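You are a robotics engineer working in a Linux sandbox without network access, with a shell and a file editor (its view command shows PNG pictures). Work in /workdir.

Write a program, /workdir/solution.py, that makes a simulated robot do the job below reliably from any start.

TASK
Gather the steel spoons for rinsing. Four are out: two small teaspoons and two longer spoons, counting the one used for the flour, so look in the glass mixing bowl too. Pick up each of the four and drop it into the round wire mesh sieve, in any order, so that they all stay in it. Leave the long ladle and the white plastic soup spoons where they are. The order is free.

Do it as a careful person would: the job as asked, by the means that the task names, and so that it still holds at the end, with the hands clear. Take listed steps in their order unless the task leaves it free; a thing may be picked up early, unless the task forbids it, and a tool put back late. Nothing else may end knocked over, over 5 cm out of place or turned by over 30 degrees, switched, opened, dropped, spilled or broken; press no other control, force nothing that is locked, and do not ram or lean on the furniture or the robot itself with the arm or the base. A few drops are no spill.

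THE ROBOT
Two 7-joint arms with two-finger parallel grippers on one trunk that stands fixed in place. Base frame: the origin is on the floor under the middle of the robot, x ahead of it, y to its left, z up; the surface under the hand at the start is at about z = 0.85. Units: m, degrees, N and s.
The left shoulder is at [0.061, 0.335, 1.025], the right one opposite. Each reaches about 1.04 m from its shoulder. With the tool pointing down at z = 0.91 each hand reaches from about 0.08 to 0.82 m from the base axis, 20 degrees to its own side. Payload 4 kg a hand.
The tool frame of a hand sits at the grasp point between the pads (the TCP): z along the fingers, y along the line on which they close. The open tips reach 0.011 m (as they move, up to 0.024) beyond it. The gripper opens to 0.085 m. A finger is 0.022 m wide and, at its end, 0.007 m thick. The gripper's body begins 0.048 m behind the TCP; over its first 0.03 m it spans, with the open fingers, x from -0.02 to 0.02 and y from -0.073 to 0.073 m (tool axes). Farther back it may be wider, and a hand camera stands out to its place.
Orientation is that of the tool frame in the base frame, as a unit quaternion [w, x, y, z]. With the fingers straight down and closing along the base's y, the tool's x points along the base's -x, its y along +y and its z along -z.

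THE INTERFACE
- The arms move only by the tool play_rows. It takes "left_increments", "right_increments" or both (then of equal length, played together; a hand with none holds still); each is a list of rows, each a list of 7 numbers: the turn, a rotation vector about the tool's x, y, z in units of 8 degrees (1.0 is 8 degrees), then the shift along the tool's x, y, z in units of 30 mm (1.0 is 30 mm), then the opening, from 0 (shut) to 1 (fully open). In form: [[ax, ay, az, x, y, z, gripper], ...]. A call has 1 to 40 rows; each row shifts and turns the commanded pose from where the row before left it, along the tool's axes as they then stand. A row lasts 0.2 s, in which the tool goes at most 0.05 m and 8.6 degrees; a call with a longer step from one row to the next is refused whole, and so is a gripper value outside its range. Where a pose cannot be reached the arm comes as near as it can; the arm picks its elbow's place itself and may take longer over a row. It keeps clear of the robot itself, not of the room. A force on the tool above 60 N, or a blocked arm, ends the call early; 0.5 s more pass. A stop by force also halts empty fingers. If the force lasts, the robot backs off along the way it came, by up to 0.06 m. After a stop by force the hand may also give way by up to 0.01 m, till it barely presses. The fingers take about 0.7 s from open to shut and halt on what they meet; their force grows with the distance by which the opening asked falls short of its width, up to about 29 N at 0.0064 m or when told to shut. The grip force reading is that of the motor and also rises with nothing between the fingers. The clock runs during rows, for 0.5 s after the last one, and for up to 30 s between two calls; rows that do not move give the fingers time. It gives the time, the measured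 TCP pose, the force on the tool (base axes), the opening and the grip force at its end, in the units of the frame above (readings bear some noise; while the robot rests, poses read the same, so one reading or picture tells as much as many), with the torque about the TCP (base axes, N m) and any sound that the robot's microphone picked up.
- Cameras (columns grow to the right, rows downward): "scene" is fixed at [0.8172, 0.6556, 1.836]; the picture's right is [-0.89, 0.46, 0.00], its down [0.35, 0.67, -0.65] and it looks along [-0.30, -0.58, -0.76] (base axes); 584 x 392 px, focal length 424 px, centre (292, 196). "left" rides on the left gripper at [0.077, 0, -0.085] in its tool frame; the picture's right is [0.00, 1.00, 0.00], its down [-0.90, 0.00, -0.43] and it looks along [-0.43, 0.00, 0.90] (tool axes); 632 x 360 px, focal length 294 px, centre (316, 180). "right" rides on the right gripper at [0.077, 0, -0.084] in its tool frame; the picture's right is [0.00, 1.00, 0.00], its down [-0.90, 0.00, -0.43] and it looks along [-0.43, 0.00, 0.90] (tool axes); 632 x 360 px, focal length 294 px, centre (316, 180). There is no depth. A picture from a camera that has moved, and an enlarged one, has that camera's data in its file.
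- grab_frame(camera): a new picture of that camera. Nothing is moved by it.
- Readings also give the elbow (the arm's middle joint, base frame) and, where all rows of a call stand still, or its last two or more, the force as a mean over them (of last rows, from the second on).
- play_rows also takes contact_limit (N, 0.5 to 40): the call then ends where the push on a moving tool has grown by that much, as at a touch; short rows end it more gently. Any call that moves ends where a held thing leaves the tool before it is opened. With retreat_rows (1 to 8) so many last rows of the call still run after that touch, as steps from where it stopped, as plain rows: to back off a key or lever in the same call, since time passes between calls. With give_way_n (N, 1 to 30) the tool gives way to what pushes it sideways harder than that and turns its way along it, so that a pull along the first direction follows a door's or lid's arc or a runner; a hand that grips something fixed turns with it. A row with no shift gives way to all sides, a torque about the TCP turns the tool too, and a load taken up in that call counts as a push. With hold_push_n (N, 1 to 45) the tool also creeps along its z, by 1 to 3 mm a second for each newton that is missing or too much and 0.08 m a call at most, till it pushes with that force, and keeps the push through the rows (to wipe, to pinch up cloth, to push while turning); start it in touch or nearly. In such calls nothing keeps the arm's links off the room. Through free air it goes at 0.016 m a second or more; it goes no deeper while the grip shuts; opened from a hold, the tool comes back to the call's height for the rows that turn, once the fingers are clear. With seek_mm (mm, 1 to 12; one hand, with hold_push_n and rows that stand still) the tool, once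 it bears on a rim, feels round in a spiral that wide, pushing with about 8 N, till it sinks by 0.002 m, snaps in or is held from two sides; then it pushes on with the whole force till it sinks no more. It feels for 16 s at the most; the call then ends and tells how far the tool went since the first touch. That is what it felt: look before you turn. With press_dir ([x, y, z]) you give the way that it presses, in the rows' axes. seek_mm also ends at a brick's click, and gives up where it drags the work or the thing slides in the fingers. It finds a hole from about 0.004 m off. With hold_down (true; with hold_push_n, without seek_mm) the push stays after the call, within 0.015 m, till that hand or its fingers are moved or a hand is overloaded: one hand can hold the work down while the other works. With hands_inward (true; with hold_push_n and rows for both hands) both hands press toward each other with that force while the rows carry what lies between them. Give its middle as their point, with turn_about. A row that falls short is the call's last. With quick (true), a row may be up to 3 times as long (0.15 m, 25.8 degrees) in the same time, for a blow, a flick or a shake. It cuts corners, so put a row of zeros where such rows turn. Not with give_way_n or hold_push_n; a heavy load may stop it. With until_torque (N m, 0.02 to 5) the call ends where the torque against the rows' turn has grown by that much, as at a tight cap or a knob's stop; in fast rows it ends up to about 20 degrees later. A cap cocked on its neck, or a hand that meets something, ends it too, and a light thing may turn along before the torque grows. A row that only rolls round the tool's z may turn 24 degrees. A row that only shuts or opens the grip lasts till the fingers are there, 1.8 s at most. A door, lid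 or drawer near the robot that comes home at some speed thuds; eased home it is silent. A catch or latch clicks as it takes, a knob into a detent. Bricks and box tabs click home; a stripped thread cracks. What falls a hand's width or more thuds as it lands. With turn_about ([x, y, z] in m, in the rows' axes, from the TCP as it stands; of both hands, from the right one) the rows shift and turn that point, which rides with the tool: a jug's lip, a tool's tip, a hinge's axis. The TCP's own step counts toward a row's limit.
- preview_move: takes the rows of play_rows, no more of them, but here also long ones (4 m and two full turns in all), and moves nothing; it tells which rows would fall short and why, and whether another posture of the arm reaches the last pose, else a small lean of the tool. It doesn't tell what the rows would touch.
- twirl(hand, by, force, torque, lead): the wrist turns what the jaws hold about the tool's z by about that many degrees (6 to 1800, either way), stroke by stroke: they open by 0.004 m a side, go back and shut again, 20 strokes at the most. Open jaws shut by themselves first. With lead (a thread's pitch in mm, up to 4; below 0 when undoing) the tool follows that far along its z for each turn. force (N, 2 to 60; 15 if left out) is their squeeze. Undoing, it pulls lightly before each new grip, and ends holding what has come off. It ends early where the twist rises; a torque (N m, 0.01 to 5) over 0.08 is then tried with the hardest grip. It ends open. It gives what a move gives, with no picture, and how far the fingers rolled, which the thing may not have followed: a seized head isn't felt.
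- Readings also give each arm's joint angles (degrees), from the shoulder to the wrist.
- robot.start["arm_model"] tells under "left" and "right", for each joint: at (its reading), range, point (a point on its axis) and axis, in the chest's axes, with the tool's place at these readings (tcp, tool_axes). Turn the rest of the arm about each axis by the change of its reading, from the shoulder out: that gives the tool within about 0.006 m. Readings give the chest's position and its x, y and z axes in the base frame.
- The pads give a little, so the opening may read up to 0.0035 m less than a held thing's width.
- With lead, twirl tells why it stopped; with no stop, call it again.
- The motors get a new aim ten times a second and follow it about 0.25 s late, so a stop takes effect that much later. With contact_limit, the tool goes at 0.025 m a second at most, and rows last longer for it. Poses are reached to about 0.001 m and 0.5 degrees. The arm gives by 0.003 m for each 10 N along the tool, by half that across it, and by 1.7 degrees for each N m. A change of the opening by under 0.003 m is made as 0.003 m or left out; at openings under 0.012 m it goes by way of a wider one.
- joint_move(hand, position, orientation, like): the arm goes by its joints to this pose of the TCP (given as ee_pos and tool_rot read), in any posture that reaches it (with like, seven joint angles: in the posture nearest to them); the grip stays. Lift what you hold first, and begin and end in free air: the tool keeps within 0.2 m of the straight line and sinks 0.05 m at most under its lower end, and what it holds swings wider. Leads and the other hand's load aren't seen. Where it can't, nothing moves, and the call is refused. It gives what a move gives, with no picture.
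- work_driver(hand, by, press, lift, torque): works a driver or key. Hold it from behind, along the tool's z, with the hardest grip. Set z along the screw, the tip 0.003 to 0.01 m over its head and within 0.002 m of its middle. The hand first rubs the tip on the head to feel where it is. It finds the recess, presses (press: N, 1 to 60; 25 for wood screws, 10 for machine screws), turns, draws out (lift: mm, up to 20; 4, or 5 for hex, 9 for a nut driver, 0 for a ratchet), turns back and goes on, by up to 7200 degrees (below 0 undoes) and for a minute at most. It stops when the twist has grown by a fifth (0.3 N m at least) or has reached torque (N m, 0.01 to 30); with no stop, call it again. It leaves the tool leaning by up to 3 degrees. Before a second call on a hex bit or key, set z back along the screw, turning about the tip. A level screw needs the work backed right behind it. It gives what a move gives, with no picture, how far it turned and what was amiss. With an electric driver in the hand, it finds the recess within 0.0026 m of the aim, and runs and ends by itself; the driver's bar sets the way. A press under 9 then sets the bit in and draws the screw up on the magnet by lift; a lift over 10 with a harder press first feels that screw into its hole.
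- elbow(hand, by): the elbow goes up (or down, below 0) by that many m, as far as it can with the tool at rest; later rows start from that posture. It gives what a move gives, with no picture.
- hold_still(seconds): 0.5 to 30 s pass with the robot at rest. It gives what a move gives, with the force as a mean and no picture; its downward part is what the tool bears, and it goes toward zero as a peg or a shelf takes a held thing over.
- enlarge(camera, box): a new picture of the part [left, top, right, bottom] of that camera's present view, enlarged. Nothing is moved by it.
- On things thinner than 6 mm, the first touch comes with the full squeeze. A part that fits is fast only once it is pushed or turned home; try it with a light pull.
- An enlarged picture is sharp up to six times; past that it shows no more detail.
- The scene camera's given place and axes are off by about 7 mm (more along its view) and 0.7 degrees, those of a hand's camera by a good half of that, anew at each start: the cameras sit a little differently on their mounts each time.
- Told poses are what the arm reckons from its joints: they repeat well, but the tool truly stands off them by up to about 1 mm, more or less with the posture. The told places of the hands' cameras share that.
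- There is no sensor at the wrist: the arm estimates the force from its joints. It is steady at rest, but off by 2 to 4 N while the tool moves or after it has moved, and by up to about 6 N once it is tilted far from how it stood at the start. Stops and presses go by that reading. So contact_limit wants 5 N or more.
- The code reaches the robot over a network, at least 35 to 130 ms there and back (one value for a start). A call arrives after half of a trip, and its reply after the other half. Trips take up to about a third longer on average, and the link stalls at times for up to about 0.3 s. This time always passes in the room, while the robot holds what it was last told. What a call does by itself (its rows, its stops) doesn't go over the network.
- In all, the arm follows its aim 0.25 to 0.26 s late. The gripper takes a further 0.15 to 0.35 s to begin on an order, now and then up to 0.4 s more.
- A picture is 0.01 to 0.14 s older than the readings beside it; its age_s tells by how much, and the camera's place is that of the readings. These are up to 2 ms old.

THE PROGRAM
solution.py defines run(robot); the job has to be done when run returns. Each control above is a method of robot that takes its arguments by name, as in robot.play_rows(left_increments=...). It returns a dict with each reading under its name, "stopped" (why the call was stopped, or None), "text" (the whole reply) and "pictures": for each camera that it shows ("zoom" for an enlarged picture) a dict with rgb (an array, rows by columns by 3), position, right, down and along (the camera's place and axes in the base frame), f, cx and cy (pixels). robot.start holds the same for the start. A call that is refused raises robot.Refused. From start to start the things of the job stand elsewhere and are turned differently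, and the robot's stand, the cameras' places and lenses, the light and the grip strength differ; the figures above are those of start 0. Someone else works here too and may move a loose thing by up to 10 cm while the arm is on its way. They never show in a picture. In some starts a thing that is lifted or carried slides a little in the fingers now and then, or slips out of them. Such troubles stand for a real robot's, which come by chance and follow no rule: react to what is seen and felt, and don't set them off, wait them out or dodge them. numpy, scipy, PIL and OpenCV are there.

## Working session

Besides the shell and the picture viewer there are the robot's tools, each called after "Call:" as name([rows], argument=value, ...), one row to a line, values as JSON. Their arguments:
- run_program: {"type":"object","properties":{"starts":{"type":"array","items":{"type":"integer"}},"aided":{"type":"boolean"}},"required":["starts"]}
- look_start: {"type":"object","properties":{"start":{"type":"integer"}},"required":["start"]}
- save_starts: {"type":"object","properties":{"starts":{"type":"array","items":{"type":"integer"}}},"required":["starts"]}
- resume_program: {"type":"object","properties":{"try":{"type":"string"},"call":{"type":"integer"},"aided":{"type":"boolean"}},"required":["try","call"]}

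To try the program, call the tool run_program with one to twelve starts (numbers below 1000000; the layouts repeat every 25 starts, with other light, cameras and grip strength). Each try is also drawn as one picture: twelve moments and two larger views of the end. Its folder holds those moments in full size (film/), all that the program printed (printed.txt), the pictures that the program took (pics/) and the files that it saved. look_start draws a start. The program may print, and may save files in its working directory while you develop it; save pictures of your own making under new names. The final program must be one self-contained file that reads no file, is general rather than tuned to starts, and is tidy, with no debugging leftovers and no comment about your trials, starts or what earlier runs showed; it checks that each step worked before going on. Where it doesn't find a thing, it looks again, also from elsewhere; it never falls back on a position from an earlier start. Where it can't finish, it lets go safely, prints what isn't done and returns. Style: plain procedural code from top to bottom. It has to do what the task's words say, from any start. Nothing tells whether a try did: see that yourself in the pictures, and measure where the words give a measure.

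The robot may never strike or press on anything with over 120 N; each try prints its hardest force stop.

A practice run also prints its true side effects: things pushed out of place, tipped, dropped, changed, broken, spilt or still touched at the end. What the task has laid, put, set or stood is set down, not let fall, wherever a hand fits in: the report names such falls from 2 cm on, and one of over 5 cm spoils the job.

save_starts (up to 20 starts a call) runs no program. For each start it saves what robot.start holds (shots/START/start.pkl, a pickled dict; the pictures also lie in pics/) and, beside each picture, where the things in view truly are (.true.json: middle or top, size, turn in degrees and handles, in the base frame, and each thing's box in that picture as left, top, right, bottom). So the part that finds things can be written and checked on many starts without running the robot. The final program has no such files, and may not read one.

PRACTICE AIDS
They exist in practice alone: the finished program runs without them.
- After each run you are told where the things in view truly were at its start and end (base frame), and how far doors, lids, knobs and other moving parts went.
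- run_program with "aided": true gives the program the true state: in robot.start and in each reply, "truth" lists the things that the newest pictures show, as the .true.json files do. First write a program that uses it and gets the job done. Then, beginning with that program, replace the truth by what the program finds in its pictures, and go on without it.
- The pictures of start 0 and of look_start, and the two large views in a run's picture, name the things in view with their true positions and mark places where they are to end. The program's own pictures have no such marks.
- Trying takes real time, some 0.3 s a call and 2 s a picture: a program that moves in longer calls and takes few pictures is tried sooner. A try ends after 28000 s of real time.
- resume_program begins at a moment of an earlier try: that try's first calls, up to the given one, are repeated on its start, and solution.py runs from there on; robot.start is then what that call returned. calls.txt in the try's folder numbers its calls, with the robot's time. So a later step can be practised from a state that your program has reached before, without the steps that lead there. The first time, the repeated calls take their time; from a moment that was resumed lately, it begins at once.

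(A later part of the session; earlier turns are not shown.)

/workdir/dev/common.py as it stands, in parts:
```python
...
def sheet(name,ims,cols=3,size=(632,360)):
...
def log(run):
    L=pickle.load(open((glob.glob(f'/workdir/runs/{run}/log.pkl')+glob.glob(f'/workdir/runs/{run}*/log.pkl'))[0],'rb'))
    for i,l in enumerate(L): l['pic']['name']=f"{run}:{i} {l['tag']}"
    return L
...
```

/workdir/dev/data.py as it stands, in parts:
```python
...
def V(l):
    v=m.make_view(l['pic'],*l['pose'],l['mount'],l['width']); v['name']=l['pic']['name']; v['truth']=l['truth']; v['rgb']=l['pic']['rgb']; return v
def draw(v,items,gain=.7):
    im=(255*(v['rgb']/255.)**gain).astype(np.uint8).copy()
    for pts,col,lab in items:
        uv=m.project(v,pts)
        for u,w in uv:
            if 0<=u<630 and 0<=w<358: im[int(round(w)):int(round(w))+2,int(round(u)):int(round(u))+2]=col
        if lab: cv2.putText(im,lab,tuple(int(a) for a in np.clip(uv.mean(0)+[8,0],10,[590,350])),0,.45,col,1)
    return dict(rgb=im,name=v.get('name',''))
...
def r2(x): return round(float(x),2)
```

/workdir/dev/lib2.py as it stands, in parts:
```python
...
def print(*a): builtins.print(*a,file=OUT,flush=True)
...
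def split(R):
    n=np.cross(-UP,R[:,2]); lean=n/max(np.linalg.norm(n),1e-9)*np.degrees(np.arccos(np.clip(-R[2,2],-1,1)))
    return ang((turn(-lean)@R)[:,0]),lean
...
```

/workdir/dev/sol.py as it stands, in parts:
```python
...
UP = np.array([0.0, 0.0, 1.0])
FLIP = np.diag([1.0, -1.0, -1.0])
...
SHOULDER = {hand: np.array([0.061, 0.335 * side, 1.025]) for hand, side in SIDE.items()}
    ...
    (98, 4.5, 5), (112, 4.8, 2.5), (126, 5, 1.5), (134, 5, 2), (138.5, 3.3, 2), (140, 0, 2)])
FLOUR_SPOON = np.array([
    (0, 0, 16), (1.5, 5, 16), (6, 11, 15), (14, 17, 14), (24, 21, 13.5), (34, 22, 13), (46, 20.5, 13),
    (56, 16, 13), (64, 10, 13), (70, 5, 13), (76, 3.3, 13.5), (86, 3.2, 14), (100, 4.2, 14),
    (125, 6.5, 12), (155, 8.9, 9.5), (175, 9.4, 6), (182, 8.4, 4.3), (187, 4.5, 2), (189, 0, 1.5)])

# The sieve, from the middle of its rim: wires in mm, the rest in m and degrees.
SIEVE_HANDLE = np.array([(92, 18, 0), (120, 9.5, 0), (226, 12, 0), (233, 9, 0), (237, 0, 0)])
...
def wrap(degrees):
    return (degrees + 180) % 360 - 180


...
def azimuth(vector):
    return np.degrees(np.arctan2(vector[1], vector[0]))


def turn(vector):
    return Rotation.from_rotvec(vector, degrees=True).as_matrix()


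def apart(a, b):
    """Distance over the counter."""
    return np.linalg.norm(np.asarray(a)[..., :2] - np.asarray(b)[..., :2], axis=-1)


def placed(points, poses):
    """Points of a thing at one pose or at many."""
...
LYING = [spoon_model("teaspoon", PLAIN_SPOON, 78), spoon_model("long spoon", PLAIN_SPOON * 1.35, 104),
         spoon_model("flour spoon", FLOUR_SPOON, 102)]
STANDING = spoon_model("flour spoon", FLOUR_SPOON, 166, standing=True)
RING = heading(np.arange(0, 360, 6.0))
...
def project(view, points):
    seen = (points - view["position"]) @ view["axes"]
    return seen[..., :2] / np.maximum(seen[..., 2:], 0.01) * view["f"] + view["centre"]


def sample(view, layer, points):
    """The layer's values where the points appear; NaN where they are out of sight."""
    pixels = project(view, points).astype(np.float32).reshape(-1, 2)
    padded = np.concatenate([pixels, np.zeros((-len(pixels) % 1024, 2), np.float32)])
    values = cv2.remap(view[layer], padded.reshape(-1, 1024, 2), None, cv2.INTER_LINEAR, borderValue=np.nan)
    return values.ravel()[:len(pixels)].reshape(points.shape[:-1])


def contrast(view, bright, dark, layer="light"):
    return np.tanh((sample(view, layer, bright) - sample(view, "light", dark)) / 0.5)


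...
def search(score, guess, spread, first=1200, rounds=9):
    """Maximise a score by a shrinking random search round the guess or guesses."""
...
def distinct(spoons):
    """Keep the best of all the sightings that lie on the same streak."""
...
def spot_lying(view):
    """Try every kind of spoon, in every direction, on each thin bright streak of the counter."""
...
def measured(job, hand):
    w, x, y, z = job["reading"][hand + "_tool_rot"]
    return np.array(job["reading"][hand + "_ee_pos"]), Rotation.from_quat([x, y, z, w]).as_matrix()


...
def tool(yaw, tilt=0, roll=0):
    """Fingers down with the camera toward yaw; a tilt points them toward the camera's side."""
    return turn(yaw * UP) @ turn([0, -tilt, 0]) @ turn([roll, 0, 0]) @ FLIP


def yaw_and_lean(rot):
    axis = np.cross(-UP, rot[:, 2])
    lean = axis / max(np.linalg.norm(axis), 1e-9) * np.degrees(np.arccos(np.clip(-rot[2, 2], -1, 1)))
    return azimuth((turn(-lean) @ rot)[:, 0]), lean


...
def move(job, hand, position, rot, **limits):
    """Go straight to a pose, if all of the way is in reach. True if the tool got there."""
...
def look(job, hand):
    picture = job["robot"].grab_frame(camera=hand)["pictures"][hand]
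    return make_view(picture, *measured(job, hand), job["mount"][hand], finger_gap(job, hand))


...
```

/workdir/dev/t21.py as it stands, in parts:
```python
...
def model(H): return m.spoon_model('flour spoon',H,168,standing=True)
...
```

View /workdir/out/a.png

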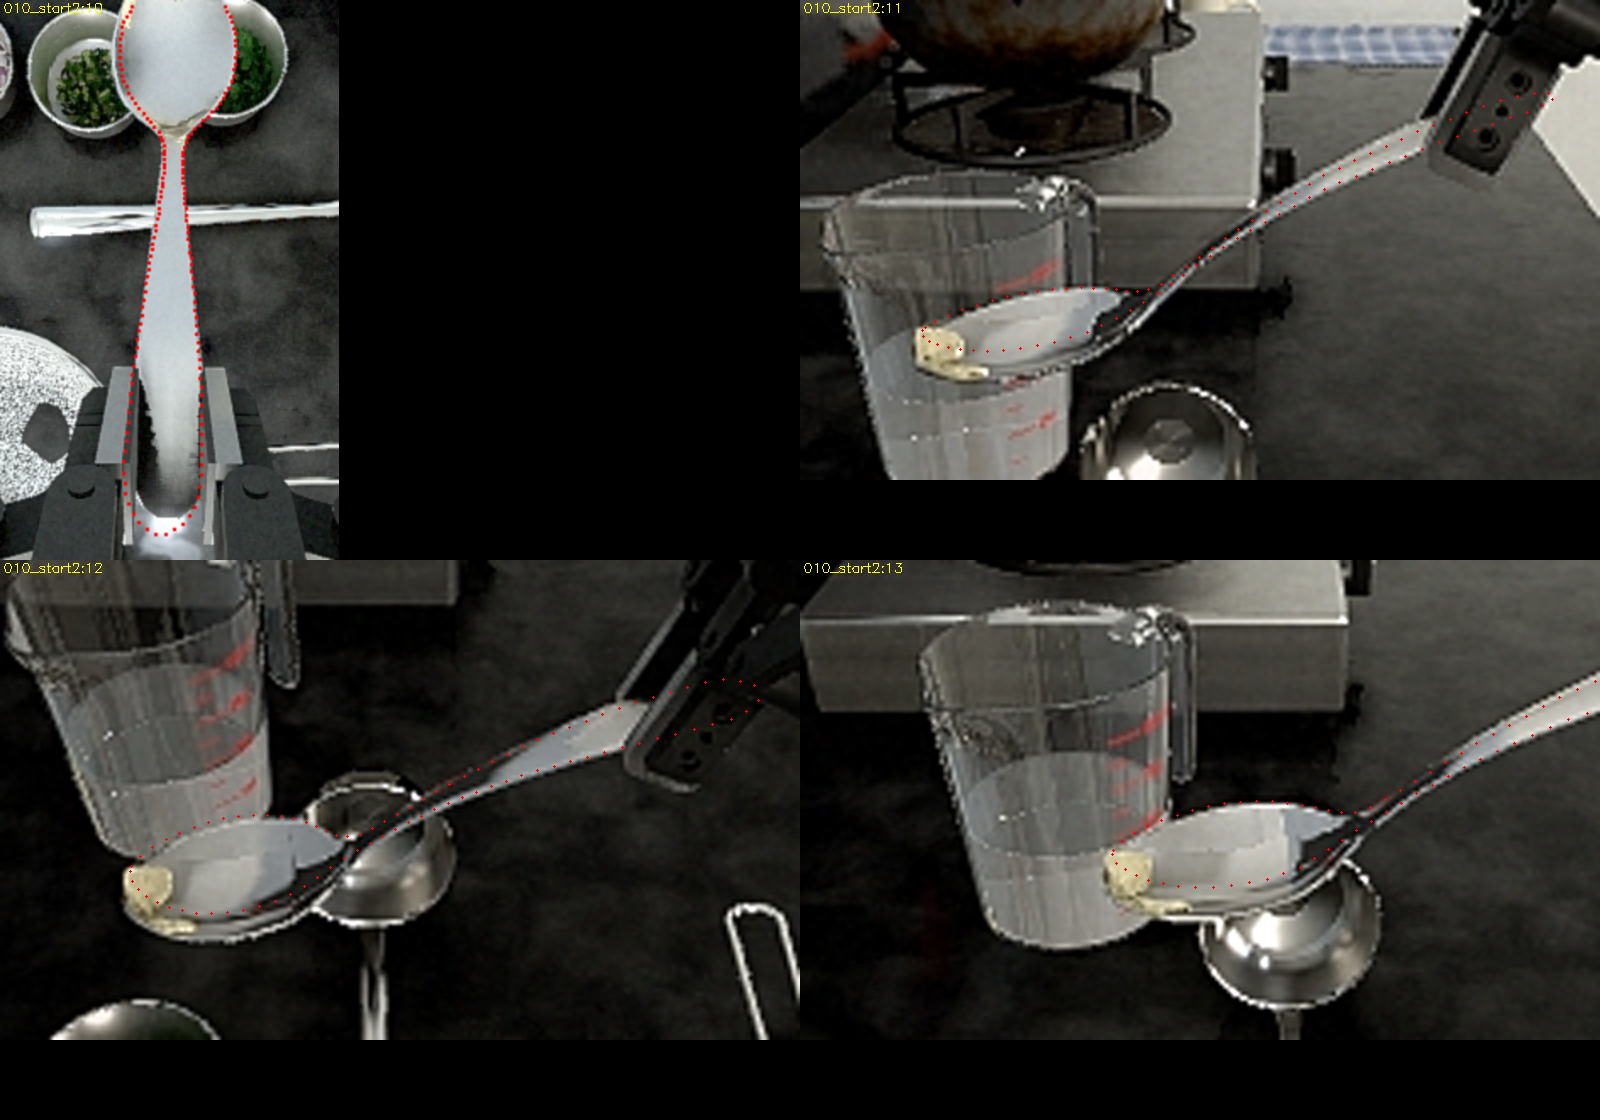

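```bash
cd /workdir/dev; python - <<'EOF'
import re
s=open('sol.py').read()
a=s.index('FLOUR_SPOON = np.array(['); b=s.index('# The sieve, from the middle')
s=s[:a]+'''FLOUR_SPOON = np.array([
    (0, 0, 27), (1.5, 5.5, 26.4), (6, 12, 24.5), (13, 17.8, 21.5), (22, 21.8, 18), (31, 22.8, 14.5), (41, 21, 10.7),
    (50, 16, 7.5), (57, 9.5, 5.5), (63, 4.8, 5), (70, 3.3, 5), (84, 3.2, 7), (102, 4.2, 9), (127, 6.5, 10),
    (157, 8.9, 7.5), (177, 9.4, 4.5), (184, 8.4, 3), (189, 4.5, 1.8), (191, 0, 1.5)])

'''+s[b:]
s=s.replace('FLOUR_SPOON, 102)]','FLOUR_SPOON, 110)]').replace('FLOUR_SPOON, 166, standing','FLOUR_SPOON, 168, standing')
open('sol.py','w').write(s)
EOF
cat > t22.py <<'EOF'
from data import *
exec(open('t18.py').read().split('pickle.dump')[0])
pickle.dump(D,open('/tmp/held.pkl','wb'))
M=m.STANDING
def marks(view,M,poses):
    edge,out=M['whole']; free=edge[:,0]<-0.03; edge,out=edge[free],out[free]
    rim,inside,outside=(m.placed(edge+o*out,poses) for o in (-0.0002,-0.0008,0.0007))
    b=np.fmax(m.contrast(view,rim,outside),m.contrast(view,inside,outside))
    y=np.tanh((m.sample(view,'yellow',outside)-m.sample(view,'yellow',inside))/0.15)
    k=np.maximum(b,y); return np.nansum(k,-1)/np.maximum(np.isfinite(k).sum(-1),.7*len(edge))
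ims=[]
for v,h,vs in D:
    sc=lambda P:marks(v,M,P)
    same=m.search(sc,h,[0.002,0.0015,0.002,2,2],first=600,rounds=6); slid=m.search(sc,same,[0.01,0.001,0.006,2,40],first=4000)
    print(v['name'],r2(sc(h)),r2(sc(same)),r2(sc(slid)),((same-h)*[1e3,1e3,1e3,1,1]).round(1),((slid-h)*[1e3,1e3,1e3,1,1]).round(1))
    im=draw(v,[(m.placed(M['whole'][0],h),(255,0,0),'')]); im['rgb']=im['rgb'][:330,216:416]; ims.append(im)
L=log('008_start24')
for i in (33,34,35,37):
    v=V(L[i]); S=m.distinct(m.spot_lying(v)); print(i,[(s['model']['name'],s['pose'].round(3).tolist(),r2(s['mark'])) for s in S if s['mark']>.5])
    if i<35:
        s=S[0]; im=draw(v,[(m.placed(s['model']['whole'][0],s['pose']),(255,0,0),'')]); c=m.project(v,s['pose'][:3]).astype(int)
        im['rgb']=im['rgb'][max(0,c[1]-130):c[1]+130,max(0,c[0]-100):c[0]+100]; ims.append(im)
sheet('a',ims,7,(200,330))
EOF
python t22.py
```

```text
008_start1 [  0.9504 204.2797  41.4253] [ 1.4000e-03  0.0000e+00 -7.4000e-03  1.8000e+02  5.7496e+01] [20, 21]
008_start10 [  0.9507 204.273   40.6068] [ 3.00000e-03  0.00000e+00 -7.20000e-03  1.80000e+02  5.06442e+01] [20, 21]
008_start11 [  0.9502 204.1074  37.2529] [ 1.30000e-03  0.00000e+00 -7.80000e-03  1.80000e+02  4.70354e+01] [20, 21]
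008_start13 [  0.9497 205.7909  43.1961] [ 1.30000e-03  0.00000e+00 -8.00000e-03  1.80000e+02  5.30732e+01] [20, 21]
008_start14 [  0.9516 205.4854  40.2874] [ 1.80000e-03  0.00000e+00 -7.00000e-03  1.80000e+02  5.03058e+01] [20, 21]
008_start15 [  0.9505 204.9751  42.2018] [ 6.00000e-04  0.00000e+00 -7.50000e-03  1.80000e+02  5.21969e+01] [20, 20]
008_start16 [  0.9505 204.1883  41.6733] [ 1.50000e-03  0.00000e+00 -6.90000e-03  1.80000e+02  5.18479e+01] [20, 21]
008_start19 [  0.95   205.9723  38.6056] [ 3.00000e-03  0.00000e+00 -8.20000e-03  1.80000e+02  5.57298e+01] [20, 20]
008_start23 [  0.9492 206.1122  38.3619] [ 7.00000e-04  0.00000e+00 -8.80000e-03  1.80000e+02  5.55195e+01] [20, 20]
008_start4 [  0.9501 205.2468  44.3065] [ 6.00000e-04  0.00000e+00 -8.50000e-03  1.80000e+02  5.46365e+01] [20, 21]
008_start7 [  0.9503 204.6088  41.3602] [ 1.20000e-03  0.00000e+00 -7.50000e-03  1.80000e+02  5.15281e+01] [20, 21]
008_start1:32 held flour 0.54 0.7 0.74 [-0.2  0.3  3.1 -0.4 -2. ] [-3.2  0.9  2.4 -1.  -3.9]
008_start10:32 held flour 0.61 0.7 0.71 [-1.9  0.5  2.9 -0.7 -0.9] [-0.3  0.1  9.2 -0.3 -0.2]
008_start11:32 held flour 0.53 0.73 0.73 [-0.1  0.5  2.2 -0.6  2.1] [ 2.4  0.3  6.9 -0.6  3.7]
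008_start13:32 held flour 0.51 0.71 0.75 [-0.8  1.   1.9 -1.  -3. ] [ 0.9  0.4  8.2 -0.5 -2.1]
008_start14:35 held flour 0.5 0.7 0.71 [-1.4  0.5  2.2 -1.  -0.6] [-0.4  0.4  7.  -1.  -0.1]
008_start15:32 held flour 0.46 0.6 0.62 [ 2.5  0.6  1.8 -1.  -0.5] [ 2.2  0.4  7.4 -1.  -1.2]
008_start16:32 held flour 0.47 0.63 0.64 [-2.   0.7  1.9 -1.3 -2.4] [-2.   0.6  2.4 -1.2 -2.6]
008_start19:35 held flour 0.41 0.58 0.65 [-0.2  1.2 -1.6 -0.4 -0.3] [-5.5  1.1  4.8 -0.2 -1.5]
008_start23:32 held flour 0.45 0.56 0.59 [-1.7  1.   1.4 -0.6 -0.3] [-1.5  1.1  6.9 -0.6  0.1]
008_start4:35 held flour 0.45 0.76 0.79 [ 2.2  0.4  1.9 -0.4 -2.6] [ 1.6  0.4  6.7 -0.5 -3.3]
008_start7:32 held flour 0.49 0.72 0.75 [-0.1  1.   1.1 -0.1 -1.6] [-1.8  0.8  5.7  0.  -3.2]
33 [('teaspoon', [0.6, -0.205, 0.859, 278.183, 0.0], 0.54)]
34 [('teaspoon', [0.588, -0.105, 0.859, 94.693, 0.0], 0.59), ('long spoon', [0.603, -0.262, 0.863, 90.716, 0.0], 0.55), ('teaspoon', [0.716, -0.487, 0.859, 120.701, 0.0], 0.52), ('teaspoon', [0.317, 0.071, 0.859, 111.116, 0.0], 0.52), ('teaspoon', [0.82, -0.41, 0.859, 333.082, 0.0], 0.51)]
35 [('teaspoon', [0.592, -0.145, 0.859, 274.896, 0.0], 0.56), ('long spoon', [0.606, -0.241, 0.863, 97.916, 0.0], 0.51), ('long spoon', [0.769, 0.251, 0.863, 273.603, 0.0], 0.51)]
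37 [('flour spoon', [0.53, -0.292, 0.859, 45.251, 0.0], 0.85), ('teaspoon', [0.34, 0.011, 0.859, 103.468, 0.0], 0.5)]
```

View /workdir/out/a.png

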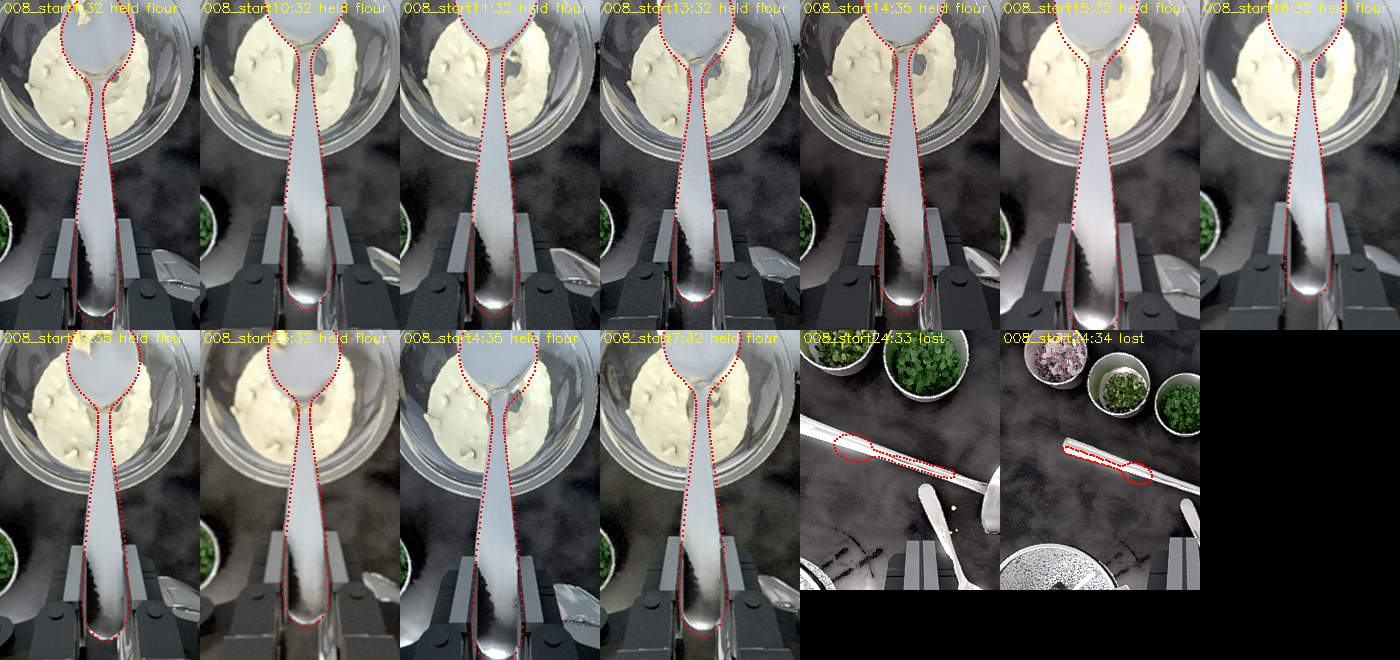

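```bash
cd /workdir/dev; grep -n "look_in_bowl" ../runs/009_start24/trace.txt; sed -n '/> look_in_bowl/,$p' ../runs/009_start24/trace.txt | head -90 | sed 's/tea\[[^ ]* [^ ]* [^ ]* //g; s/spo\[[^ ]* [^ ]* [^ ]* //g' | cut -c1-170; head -5 ../runs/009_start24/calls.txt | cut -c1-200
```

```text
156:> look_in_bowl
166:  = look_in_bowl <flour spoonS [0.8121 -0.2925 0.9535 205.9 43.0] 0.97>
186:> look_in_bowl
195:  = look_in_bowl <flour spoonS [0.8232 -0.3071 0.9493 214.2 44.5] 0.97>
> look_in_bowl
    l travel [0.2500 0.7500 1.1500] 60 w 0.0291 t 158.6  
    r travel [0.7504 -0.1571 1.1400] 8 w 0.0851 t 163.1  
    r set_fingers 1.000  w 0.0851 t 163.1  
    look 30 sie[0.375, -0.084, 0.896]106/3 ste[0.868, -0.267, 0.905]-152/20
    r travel [0.7727 -0.3155 1.1400] 8 w 0.0851 t 164.9  
    r set_fingers 1.000  w 0.0851 t 164.9  
    look 31 sie[0.375, -0.084, 0.896]106/3 ste[0.868, -0.267, 0.905]-152/20
  = find_mixing_bowl [0.9040 -0.2100 0.8700]
  = spot_standing <flour spoonS [0.8121 -0.2925 0.9535 205.9 43.0] 0.97>
  = look_in_bowl <flour spoonS [0.8121 -0.2925 0.9535 205.9 43.0] 0.97>
> pick_up
  = choose_grip (0.000, 10, 0)
    r set_fingers 0.450  w 0.0381 t 167.1  
    r move [0.7817 -0.3016 1.0630] 26 w 0.0381 t 168.7  
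    look 32 sie[0.375, -0.084, 0.896]106/3 ste[0.868, -0.267, 0.905]-152/20
  = refit <flour spoonS [0.8121 -0.2932 0.9527 203.4 44.3] 0.98>
    r move [0.8003 -0.2964 0.9950] 23 w 0.0381 t 169.8  
    look 33 sie[0.375, -0.084, 0.896]106/3 ste[0.868, -0.267, 0.905]-152/20
  = refit <flour spoonS [0.8123 -0.2929 0.9518 206.2 45.2] 0.98>
    r move [0.8086 -0.2941 0.9653] 26 w 0.0381 t 172.0  
    r set_fingers 0.000  w 0.0168 t 173.1  
  = pick_up [0.0000 0.0000 -0.0140 180.0 61.1]
> lift
    r move [0.8032 -0.2957 1.0195] 26 w 0.0168 t 174.1  
    look 34 sie[0.375, -0.084, 0.896]106/3 ste[0.865, -0.269, 0.961]-153/19
  = fit_in_hand [0.0000 0.0000 -0.0140 180.0 61.1]
    r move [0.8032 -0.2957 1.1087] 26 w 0.0 t 176.0  FAIL at [0.8030 -0.2958 1.1078] stopped in row 3 (right hand): the held thing left the tool; the commanded pose is no
  = lift None
  = fetch False
> look_in_bowl
    r travel [0.7306 -0.1599 1.1400] 8 w 0.0 t 178.6  
    r set_fingers 1.000  w 0.0851 t 180.1  
    look 35 sie[0.375, -0.084, 0.896]106/3 ste[0.873, -0.269, 0.905]-141/18
    r travel [0.7529 -0.3183 1.1400] 8 w 0.0851 t 181.8  
    r set_fingers 1.000  w 0.0851 t 181.8  
    look 36 sie[0.375, -0.084, 0.896]106/3 ste[0.873, -0.269, 0.905]-141/18
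  = find_mixing_bowl [0.9080 -0.2180 0.8700]
  = spot_standing <flour spoonS [0.8232 -0.3071 0.9493 214.2 44.5] 0.97>
  = look_in_bowl <flour spoonS [0.8232 -0.3071 0.9493 214.2 44.5] 0.97>
> pick_up
  = choose_grip (0.000, 10, 0)
    r set_fingers 0.450  w 0.0384 t 184.0  
    r move [0.7894 -0.3183 1.0576] 34 w 0.0384 t 185.6  
    look 37 sie[0.375, -0.084, 0.896]106/3 ste[0.873, -0.269, 0.905]-141/18
  = refit <flour spoonS [0.8228 -0.3063 0.9502 215.5 44.0] 0.98>
    r move [0.8099 -0.3107 0.9920] 35 w 0.0384 t 186.8  
    look 38 sie[0.375, -0.084, 0.896]106/3 ste[0.873, -0.269, 0.905]-141/18
  = refit <flour spoonS [0.8232 -0.3065 0.9503 218.1 44.5] 0.99>
    r move [0.8191 -0.3081 0.9636] 38 w 0.0384 t 188.9  
    r set_fingers 0.000  w 0.0171 t 190.3  
  = pick_up [0.0000 0.0000 -0.0140 180.0 61.6]
> lift
    r move [0.8133 -0.3102 1.0176] 38 w 0.0171 t 191.3  
    look 39 sie[0.375, -0.084, 0.896]106/3 ste[0.871, -0.274, 0.96]-144/17
  = fit_in_hand [0.0000 0.0000 -0.0140 180.0 61.6]
    r move [0.8133 -0.3102 1.1098] 38 w 0.0171 t 193.4  
    look 40 sie[0.375, -0.084, 0.896]106/3 ste[0.877, -0.266, 1.067]-144/6
  = fit_in_hand [0.0000 0.0000 -0.0140 180.0 61.6]
  = lift [0.0000 0.0000 -0.0140 180.0 61.6]
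> lower_into_sieve
  = choose_drop 30.044
    r move [0.2951 -0.1996 1.1143] 30 w 0.0171 t 197.5  
    look 41 sie[0.375, -0.084, 0.896]106/3 ste[0.357, -0.162, 1.063]-149/11
  = follow [0.3920 -0.1434 0.9291 105.9 -6.4] 0.82 
  = fit_in_hand [-0.0100 0.0003 -0.0091 180.9 48.9]
    r move [0.3079 -0.1939 1.0623] 30 w 0.0171 t 199.4  
    look 42 sie[0.375, -0.084, 0.896]106/3 ste[0.359, -0.163, 0.996]-149/23
  = follow [0.3915 -0.1438 0.9291 106.1 -6.4] 0.92 
  = fit_in_hand [-0.0100 0.0003 -0.0091 180.9 48.9]
    r move [0.3074 -0.1943 0.9973] 30 w 0.0171 t 201.0  
    look 43 sie[0.38, -0.086, 0.898]104/6 ste[0.364, -0.161, 0.94]-149/16
  = follow [0.3969 -0.1459 0.9291 105.6 -6.4] 0.77 
  = lower_into_sieve True
    r set_fingers 0.350  w 0.03 t 202.4  
    r move [0.3074 -0.1943 1.1100] 30 w 0.03 t 203.6  
  = fetch True
> survey
    r travel [0.6300 -0.2200 1.2000] 0 w 0.0297 t 206.0  
    r set_fingers 1.000  w 0.0851 t 207.5  
    look 44
    r travel [0.5300 -0.1200 1.2000] 0 w 0.0851 t 209.9  
    r set_fingers 1.000  w 0.0851 t 209.9  
    look 45
    r travel [0.4300 -0.3500 1.2000] 0 w 0.0851 t 212.3  
    r set_fingers 1.000  w 0.0851 t 212.3  
    look 46
    r travel [0.2500 -0.7500 1.1500] -60 w 0.0851 t 215.9  
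    l travel [0.4500 0.3800 1.2000] 0 w 0.0291 t 219.2  
    l set_fingers 1.000  w 0.0848 t 220.5  
1 8.3 s joint_move
2 17.8 s joint_move
3 17.8 s grab_frame
4 20.2 s joint_move
5 20.2 s grab_frame
```

```bash
cd /workdir/dev; cat > t23.py <<'EOF'
from data import *
L=log('009_start24')
ims=[]
for i in (34,39,40,41,42,43):
    im=dict(L[i]['pic']); im['rgb']=im['rgb'][:330,186:446]; ims.append(im)
sheet('a',ims,6,(260,330))
EOF
python t23.py; grep -n "19[0-9]\.\|18[89]\." ../runs/009_start24/calls.txt
```

```text
140:140 188.9 s play_rows
141:141 190.3 s play_rows
142:142 190.3 s preview_move
143:143 191.3 s play_rows
144:144 191.3 s grab_frame
145:145 191.8 s preview_move
146:146 193.4 s play_rows
147:147 193.4 s grab_frame
148:148 193.9 s preview_move
149:149 197.5 s play_rows
150:150 197.7 s grab_frame
151:151 198.4 s preview_move
152:152 199.4 s play_rows
153:153 199.5 s grab_frame
```

View /workdir/out/a.png

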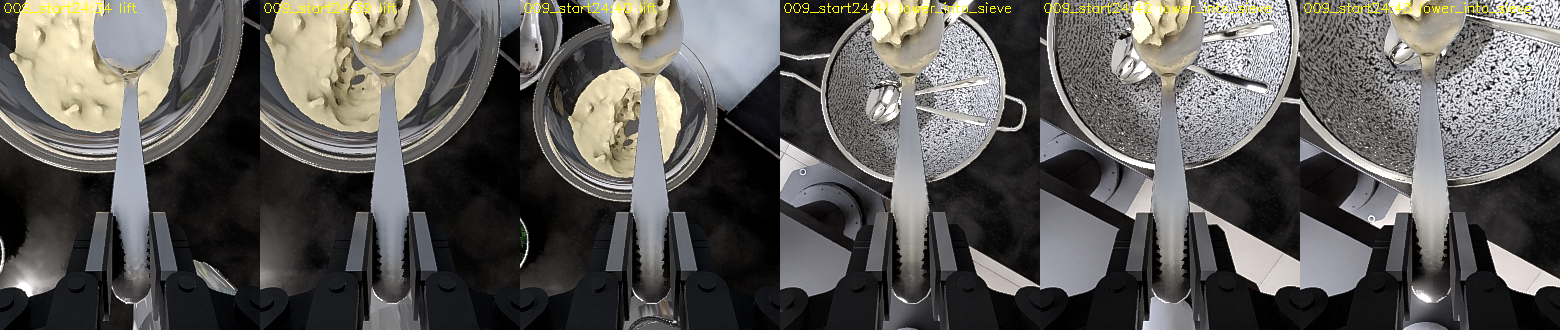

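```bash
cd /workdir; python - <<'EOF'
import sys; sys.path.insert(0,'dev')
from common import *
L=log('009_start24'); print(L[39]['mount'].tolist())
EOF
cat > dev/x2.py <<'EOF'

def load_of(job, hand, view, model, held):
    view = dict(view, position=FLIP @ job["mount"][hand], axes=FLIP @ measured(job, hand)[1].T @ view["axes"])
    edge = model["whole"][0]
    edge = edge[edge[:, 0] < edge[:, 0].min() + 0.05]
    inside = np.concatenate([edge * [1, k, 1] for k in (0.15, 0.45, 0.75)])
    y = sample(view, "yellow", placed(inside, held))
    return np.isfinite(y).mean(), [(y > t).sum() / max(1, np.isfinite(y).sum()) for t in (0.1, 0.15, 0.2)]

def run(robot):
    job = dict(robot=robot, reading=robot.start, aim={}, opening={"right": 0.0}, mount={"right": np.array(MOUNT)}, sieve=None, handles=[], dropped=0)
    hand = "right"
    job["aim"][hand] = measured(job, hand)
    held = np.array([0, 0, -0.014, 180, 60.0]); model = STANDING
    bowl = np.array([0.902, -0.231, 0.87])
    print(load_of(job, hand, look(job, hand), model, held))
    tip = FLIP @ placed(model["spine"][:1], held)[0]
    p, R = job["aim"][hand]
    print("tip", p + R @ tip)
    way = azimuth(bowl - SHOULDER[hand])
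    yaw, lean = yaw_and_lean(R)
    target = bowl + 0.05 * UP
    end_yaw = way + 165 * np.sign(wrap(yaw - way)); end_lean = yaw_and_lean(tool(way, 50))[1]
    for share in (0, 0.25, 0.5, 0.75, 1, 0.75, 0.5, 0.25, 0):
        rot = turn(lean + (end_lean - lean) * share) @ tool(yaw + (end_yaw - yaw) * share)
        ok = move(job, hand, target - rot @ tip, rot)
        print(share, ok, (target - rot @ tip).round(3), job["reading"]["right_joint angles"], load_of(job, hand, look(job, hand), model, held))
    _pk.dump(_LOG, open("log.pkl", "wb"))
EOF
(cat dev/sol.py dev/debug.py dev/x2.py; python - <<'EOF'
import sys; sys.path.insert(0,'dev')
from common import *
L=log('009_start24'); print('MOUNT =',L[39]['mount'].tolist())
EOF
) > solution.py
```

```text
[0.0750216151248629, -0.0005070717718504314, -0.08210812192777836]
```

Call:
resume_program(try="009_start24", call=143, aided=true)

```text
start 24: the program ran to its end; ended at 208 s after 28 calls; force stops 0; side effects: mixing spoon is still touched; picture: runs/011_start24/film.png
truly, at the start (base frame, m): teaspoon middle [0.411, 0.192, 0.857], turned -75.0 degrees; sieve middle [0.373, -0.085, 0.896], turned 106.0 degrees; teaspoon middle [0.63, 0.06, 0.857], turned 0.0 degrees; spoon middle [0.35, 0.443, 0.859], turned 34.0 degrees; steel tablespoon middle [0.868, -0.267, 0.905], turned -152.0 degrees; ladle middle [0.6, -0.2, 0.894], turned -86.0 degrees
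truly, at the end (base frame, m): teaspoon middle [0.411, -0.153, 0.89], turned 122.0 degrees; sieve middle [0.375, -0.084, 0.896], turned 106.0 degrees; teaspoon middle [0.394, -0.166, 0.892], turned 99.0 degrees; spoon middle [0.433, -0.132, 0.91], turned 164.0 degrees; steel tablespoon middle [0.837, -0.271, 0.97], turned -144.0 degrees; measuring jug middle [0.715, -0.415, 0.922], turned -125.0 degrees; glass mixing bowl middle [0.902, -0.231, 0.89], turned -90.0 degrees; chopped coriander bowl middle [0.705, -0.19, 0.868], turned -90.0 degrees; ladle middle [0.6, -0.2, 0.894], turned -86.0 degrees; chopped green chilli bowl middle [0.695, -0.095, 0.868], turned -90.0 degrees; used soup spoon middle [0.929, -0.067, 0.869], turned 24.0 degrees; small steel plate middle [0.902, -0.026, 0.86], turned -90.0 degrees; soup spoon middle [0.885, 0.0, 0.869], turned 104.0 degrees; chopped onion bowl middle [0.7, 0.0, 0.868], turned -90.0 degrees; soup spoon middle [0.936, -0.002, 0.869], turned 100.0 degrees; pot cupboard drawer middle [0.57, -0.44, 0.726], slid to 0.0 (shut 0.0, open 0.575)
truly, parts that move: big burner knob turns from 0 (shut) to 170 (open) degrees: 0 at the start, 0 to 0 on the way, 0 at the end; kitchen scale tare button slides from 0 (shut) to 2 (open) mm: -0 at the start, -0 to -0 on the way, -0 at the end; top brown cabinet drawer slides from 0 (shut) to 575 (open) mm: 0 at the start, 0 to 0 on the way, 0 at the end; pot cupboard drawer slides from 0 (shut) to 575 (open) mm: 0 at the start, 0 to 0 on the way, 0 at the end; second brown cabinet drawer slides from 0 (shut) to 575 (open) mm: 0 at the start, 0 to 0 on the way, 0 at the end
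(np.float64(0.8518518518518519), [np.float64(0.6014492753623188), np.float64(0.463768115942029), np.float64(0.13043478260869565)])
tip [ 0.93608824 -0.23383909  0.91017423]
0 True [ 0.779 -0.308  1.027] [-4.1, 47.1, -8.4, 42.2, 0.0, 72.2, 36.9] (np.float64(0.8518518518518519), [np.float64(0.5942028985507246), np.float64(0.391304347826087), np.float64(0.12318840579710146)])
0.25 True [ 0.809 -0.342  1.027] [-10.2, 46.1, -15.7, 48.1, 4.9, 60.1, 71.5] (np.float64(0.8518518518518519), [np.float64(0.6376811594202898), np.float64(0.35507246376811596), np.float64(0.09420289855072464)])
0.5 True [ 0.843 -0.346  1.047] [-13.0, 46.8, -22.7, 48.4, 11.5, 52.4, 102.8] (np.float64(0.8518518518518519), [np.float64(0.5362318840579711), np.float64(0.4492753623188406), np.float64(0.2826086956521739)])
0.75 True [ 0.862 -0.316  1.074] [-12.7, 45.2, -28.0, 52.5, 20.5, 43.7, 128.8] (np.float64(0.8518518518518519), [np.float64(0.41304347826086957), np.float64(0.13043478260869565), np.float64(0.08695652173913043)])
1 True [ 0.855 -0.263  1.091] [-10.5, 40.4, -29.4, 64.9, 33.5, 30.1, 146.4] (np.float64(0.8148148148148148), [np.float64(0.38636363636363635), np.float64(0.24242424242424243), np.float64(0.19696969696969696)])
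0.75 True [ 0.862 -0.316  1.074] [-13.2, 45.2, -28.5, 53.0, 20.7, 43.2, 129.0] (np.float64(0.8148148148148148), [np.float64(0.42424242424242425), np.float64(0.13636363636363635), np.float64(0.09090909090909091)])
0.5 True [ 0.843 -0.346  1.047] [-13.1, 47.0, -23.0, 48.3, 11.9, 52.6, 102.8] (np.float64(0.8148148148148148), [np.float64(0.015151515151515152), np.float64(0.0), np.float64(0.0)])
0.25 True [ 0.809 -0.342  1.027] [-10.1, 46.2, -15.9, 48.0, 5.5, 60.3, 71.2] (np.float64(0.8518518518518519), [np.float64(0.0), np.float64(0.0), np.float64(0.0)])
0 True [ 0.779 -0.308  1.027] [-3.9, 47.0, -8.6, 42.3, 0.6, 72.2, 36.8] (np.float64(0.8518518518518519), [np.float64(0.0), np.float64(0.0), np.float64(0.0)])
```

```bash
cd /workdir/dev; cat > t23.py <<'EOF'
from data import *
L=log('011_start24')
ims=[]
for l in L:
    im=dict(l['pic']); im['rgb']=im['rgb'][:300,166:466]; ims.append(im)
sheet('a',ims,5,(300,300))
EOF
python t23.py; ls ../runs | tail -3
```

```text
009_start24
010_start2
011_start24
```

View /workdir/out/a.png

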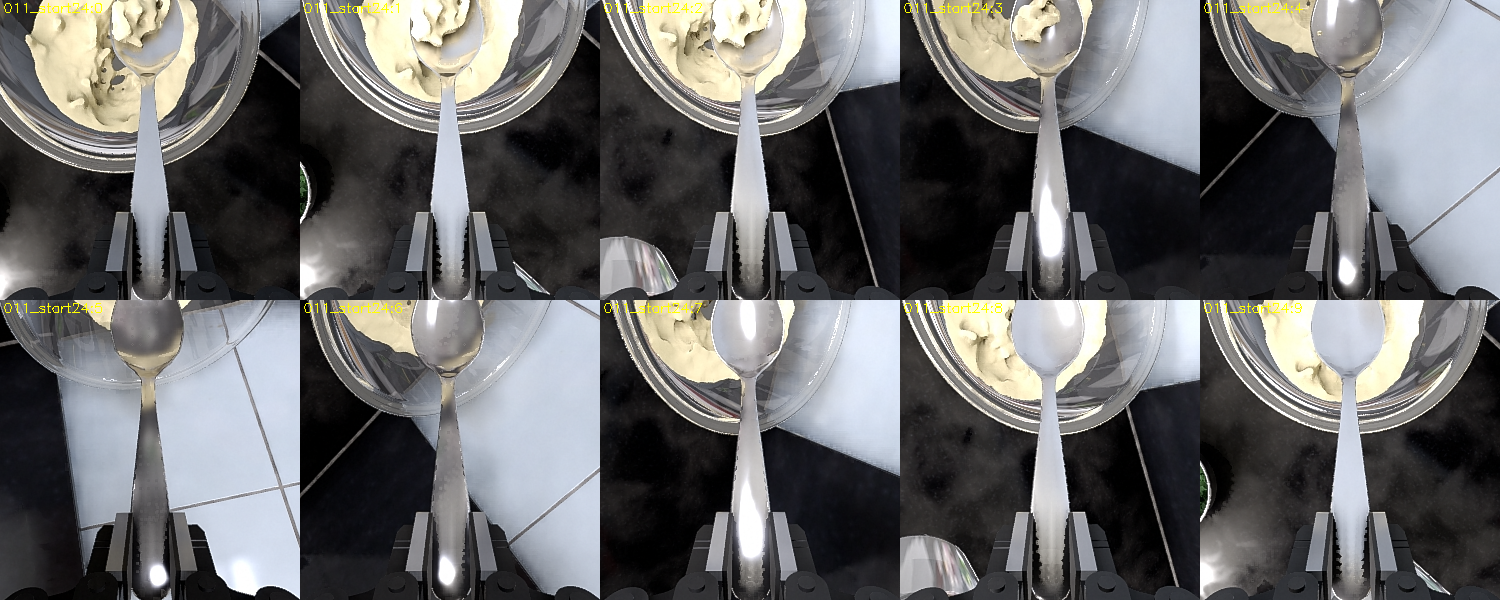

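```bash
cd /workdir/dev; cat > t24.py <<'EOF'
from data import *
D=pickle.load(open('/tmp/held.pkl','rb'))
def load(view,held):
    edge=m.STANDING['whole'][0]; edge=edge[edge[:,0]<edge[:,0].min()+0.045]
    inside=np.concatenate([edge*[1,k,1] for k in (0.15,0.45,0.75)])
    y=m.sample(view,'yellow',m.placed(inside,held)); n=max(1,np.isfinite(y).sum())
    return r2(np.isfinite(y).mean()),r2(np.nanmedian(y)) if n>1 else None,[r2((y>t).sum()/n) for t in (0.05,0.08,0.1,0.15)]
for v,h,_ in D: print(v['name'],round(h[4]),load(v,h))
for run,idx in (('009_start24',(34,39,40)),('010_start2',(8,9)),('011_start24',(0,1,9))):
    L=log(run)
    for i in idx:
        l=L[i]; v=V(l); v=dict(v,position=m.FLIP@l['mount'],axes=m.FLIP@l['pose'][1].T@v['axes'])
        print(v['name'],load(v,np.array([0,0,-.014,180,60 if '24' in run else 57])))
EOF
python t24.py; sed -n '/> look_over/,$p' ../runs/009_start20/trace.txt | grep -v "set_fingers" | sed 's/ste\[[^ ]* [^ ]* [^ ]*//g' | cut -c1-200 | head -120 | grep -n -B8 -A8 FAIL
```

```text
008_start1:32 held flour 57 (0.76, -0.04, [0.13, 0.11, 0.1, 0.08])
008_start10:32 held flour 51 (0.2, -0.09, [0.0, 0.0, 0.0, 0.0])
008_start11:32 held flour 47 (0.16, -0.07, [0.0, 0.0, 0.0, 0.0])
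008_start13:32 held flour 53 (0.52, -0.06, [0.0, 0.0, 0.0, 0.0])
008_start14:35 held flour 50 (0.21, -0.08, [0.0, 0.0, 0.0, 0.0])
008_start15:32 held flour 52 (0.36, -0.03, [0.0, 0.0, 0.0, 0.0])
008_start16:32 held flour 52 (0.4, -0.07, [0.0, 0.0, 0.0, 0.0])
008_start19:35 held flour 56 (0.64, -0.05, [0.24, 0.22, 0.22, 0.2])
008_start23:32 held flour 56 (0.56, -0.08, [0.1, 0.1, 0.06, 0.01])
008_start4:35 held flour 55 (0.52, -0.08, [0.0, 0.0, 0.0, 0.0])
008_start7:32 held flour 52 (0.36, -0.1, [0.0, 0.0, 0.0, 0.0])
009_start24:34 lift (0.84, -0.08, [0.01, 0.0, 0.0, 0.0])
009_start24:39 lift (0.84, 0.16, [0.71, 0.69, 0.69, 0.58])
009_start24:40 lift (0.84, 0.18, [0.81, 0.79, 0.75, 0.72])
010_start2:8  (0.72, -0.09, [0.02, 0.01, 0.01, 0.01])
010_start2:9  (0.76, -0.07, [0.04, 0.04, 0.04, 0.04])
011_start24:0  (0.84, 0.15, [0.68, 0.66, 0.61, 0.49])
011_start24:1  (0.84, 0.13, [0.7, 0.64, 0.59, 0.41])
011_start24:9  (0.84, -0.08, [0.0, 0.0, 0.0, 0.0])
24-  = choose_grip (-0.012, 0, 0)
25-    l travel [0.6355 0.1118 1.0800] -180 w 0.0851 t 76.7  
26-    l move [0.6355 0.1118 0.9757] -180 w 0.0237 t 79.7  
27-    look 10 tea[0.373, 0.178, 0.857]8/0 sie[0.379, -0.167, 0.896]-90/0 tea[0.63, 0.113, 0.857]0/0 spo[0.356, 0.427, 0.859]-61/0 
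28-  = refit <teaspoon [0.6230 0.1125 0.8593 180.3 0.0] 0.96>
29-    l move [0.6350 0.1126 0.9057] -180 w 0.0237 t 81.2  
30-    look 11 tea[0.373, 0.178, 0.857]8/0 sie[0.379, -0.167, 0.896]-90/0 tea[0.63, 0.113, 0.857]0/0 spo[0.356, 0.427, 0.859]-61/0 
31-  = refit <teaspoon [0.6230 0.1127 0.8593 179.6 0.0] 0.85>
32:    l move [0.6350 0.1126 0.8757] 180 w 0.0237 t 83.0  FAIL at [0.6354 0.1131 0.9036] stopped in row 1 (left hand): the force on the tool changed by as much as was asked; the commanded pose now lies o
33-  = pick_up None
34-    l move [0.6352 0.1132 0.9436] -180 w 0.0237 t 84.0  
35-    l move [0.6352 0.1132 1.0800] -180 w 0.0237 t 85.5  
36-  = fetch False
37-> look_over
38-    l travel [0.5502 0.0732 1.0800] 179 w 0.0237 t 86.7  
39-    look 12 tea[0.373, 0.178, 0.857]8/0 sie[0.379, -0.167, 0.896]-90/0 tea[0.63, 0.113, 0.857]0/0 spo[0.356, 0.427, 0.859]-61/0 
40-  = outside_sieve (<teaspoon [0.6239 0.1119 0.8593 180.1 0.0] 0.95>)
--
95-    l move [0.3660 0.1765 1.0290] -172 w 0.0067 t 133.4  
96-    look 24 tea[0.373, 0.178, 1.01]9/5 sie[0.381, -0.179, 0.889]-90/15 tea[0.387, -0.171, 0.896]95/28 spo[0.356, 0.427, 0.859]-61/0 
97-  = fit_in_hand [0.0000 0.0000 -0.0162 0.0 0.0]
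98-  = lift [0.0000 0.0000 -0.0162 0.0 0.0]
99-> lower_into_sieve
100-  = choose_drop -39.154
101-    l move [0.3977 -0.1202 1.0666] -39 w 0.0067 t 138.6  
102-    look 25 tea[0.403, -0.125, 1.047]141/40 sie[0.381, -0.179, 0.889]-90/15 tea[0.387, -0.171, 0.896]95/28 spo[0.356, 0.427, 0.859]-61/0 
103:  = follow [0.3805 -0.1090 0.9316 271.6 -6.7] 0.42 FAIL
104-  = lower_into_sieve False
105-    l move [0.3977 -0.1202 1.1400] -39 w 0.0067 t 140.1  
106-> refind_sieve
107-    l travel [0.3986 -0.1046 1.2000] -54 w 0.0067 t 143.5  
108-    look 26 tea[0.398, -0.103, 1.179]126/16 sie[0.381, -0.179, 0.889]-90/15 tea[0.387, -0.171, 0.896]95/28 spo[0.356, 0.427, 0.859]-61/0 
109-    l travel [0.4186 -0.0046 1.2000] -54 w 0.0067 t 145.2  
110-    look 27 tea[0.418, -0.003, 1.18]126/16 sie[0.381, -0.179, 0.889]-90/15 tea[0.387, -0.171, 0.896]95/28 spo[0.356, 0.427, 0.859]-61/0 
111-  = find_sieve [0.3837 -0.1254 0.9333 269.1 -19.9]
```

```bash
cd /workdir/dev; cat > t25.py <<'EOF'
from data import *
import itertools
def things_near(views, spoon, k=5, miss=0, thr=.6):
    span = np.arange(-0.08, 0.081, 0.004)
    points = np.stack(np.meshgrid(span, span, np.arange(0.016, 0.1, 0.005)), -1).reshape(-1, 3) + [*spoon["pose"][:2], .85]
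    L=[]
    for v in views:
        v['wide']=cv2.dilate(v['light'],np.ones((k,k)))-np.nanpercentile(v['light'],35)
        L.append(m.sample(v,'wide',points))
    L=np.array(L)
    solid=((L<thr).sum(0)<=miss)&(np.isfinite(L).sum(0)>=3)
    points=points[solid]
    own=m.apart(points[:,None],m.placed(spoon['model']['whole'][0],spoon['pose'])).min(1)<0.012
    return points[~own]
ims=[]
for run,sv,io in (('009_start20',range(6),9),('009_start2',range(6),6),('009_start24',range(6),6)):
    L=log(run); views=[V(L[i]) for i in sv]
    for i,l in enumerate(L):
        if l['tag']!='look_over': continue
        v=V(l); S=[s for s in m.distinct(m.spot_lying(v)) if s['mark']>.8]
        if not S: continue
        s=min(S,key=lambda s:m.apart(s['pose'],l['pose'][0]))
        t=time.time(); P=things_near(views+[v],s); t=time.time()-t
        print(run,i,s['pose'].round(3),len(P),P[:,2].max().round(3) if len(P) else '',r2(t))
        im=draw(v,[(P[P[:,2]<.878],(255,0,0),''),(P[(P[:,2]>=.878)&(P[:,2]<.895)],(0,255,0),''),(P[P[:,2]>=.895],(0,128,255),'')]); ims.append(im)
sheet('a',ims,4,(474,270))
EOF
python t25.py
```

```text
009_start20 6 [5.73000e-01 1.09000e-01 8.59000e-01 1.80057e+02 0.00000e+00] 3769 0.946 0.05
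009_start20 9 [6.24000e-01 1.12000e-01 8.59000e-01 1.80405e+02 0.00000e+00] 5295 0.946 0.03
009_start20 12 [6.24000e-01 1.12000e-01 8.59000e-01 1.80053e+02 0.00000e+00] 5063 0.946 0.05
009_start20 20 [3.66000e-01 1.76000e-01 8.59000e-01 1.88514e+02 0.00000e+00] 18 0.886 0.03
009_start20 31 [  0.351   0.434   0.863 119.756   0.   ] 206 0.946 0.03
009_start2 6 [6.21000e-01 1.11000e-01 8.59000e-01 1.79439e+02 0.00000e+00] 5279 0.946 0.04
009_start2 9 [7.03000e-01 1.28000e-01 8.59000e-01 1.81221e+02 0.00000e+00] 7178 0.946 0.05
009_start2 17 [4.34000e-01 1.70000e-01 8.59000e-01 1.80012e+02 0.00000e+00] 701 0.946 0.03
009_start2 20 [4.36000e-01 1.66000e-01 8.59000e-01 1.96001e+02 0.00000e+00] 1022 0.946 0.03
009_start2 28 [ 0.439  0.362  0.863 40.193  0.   ] 147 0.896 0.03
009_start24 6 [6.23000e-01 5.80000e-02 8.59000e-01 1.80052e+02 0.00000e+00] 4529 0.946 0.04
009_start24 14 [  0.408   0.198   0.859 105.822   0.   ] 18 0.891 0.02
009_start24 22 [  0.343   0.436   0.863 213.979   0.   ] 3247 0.946 0.04
```

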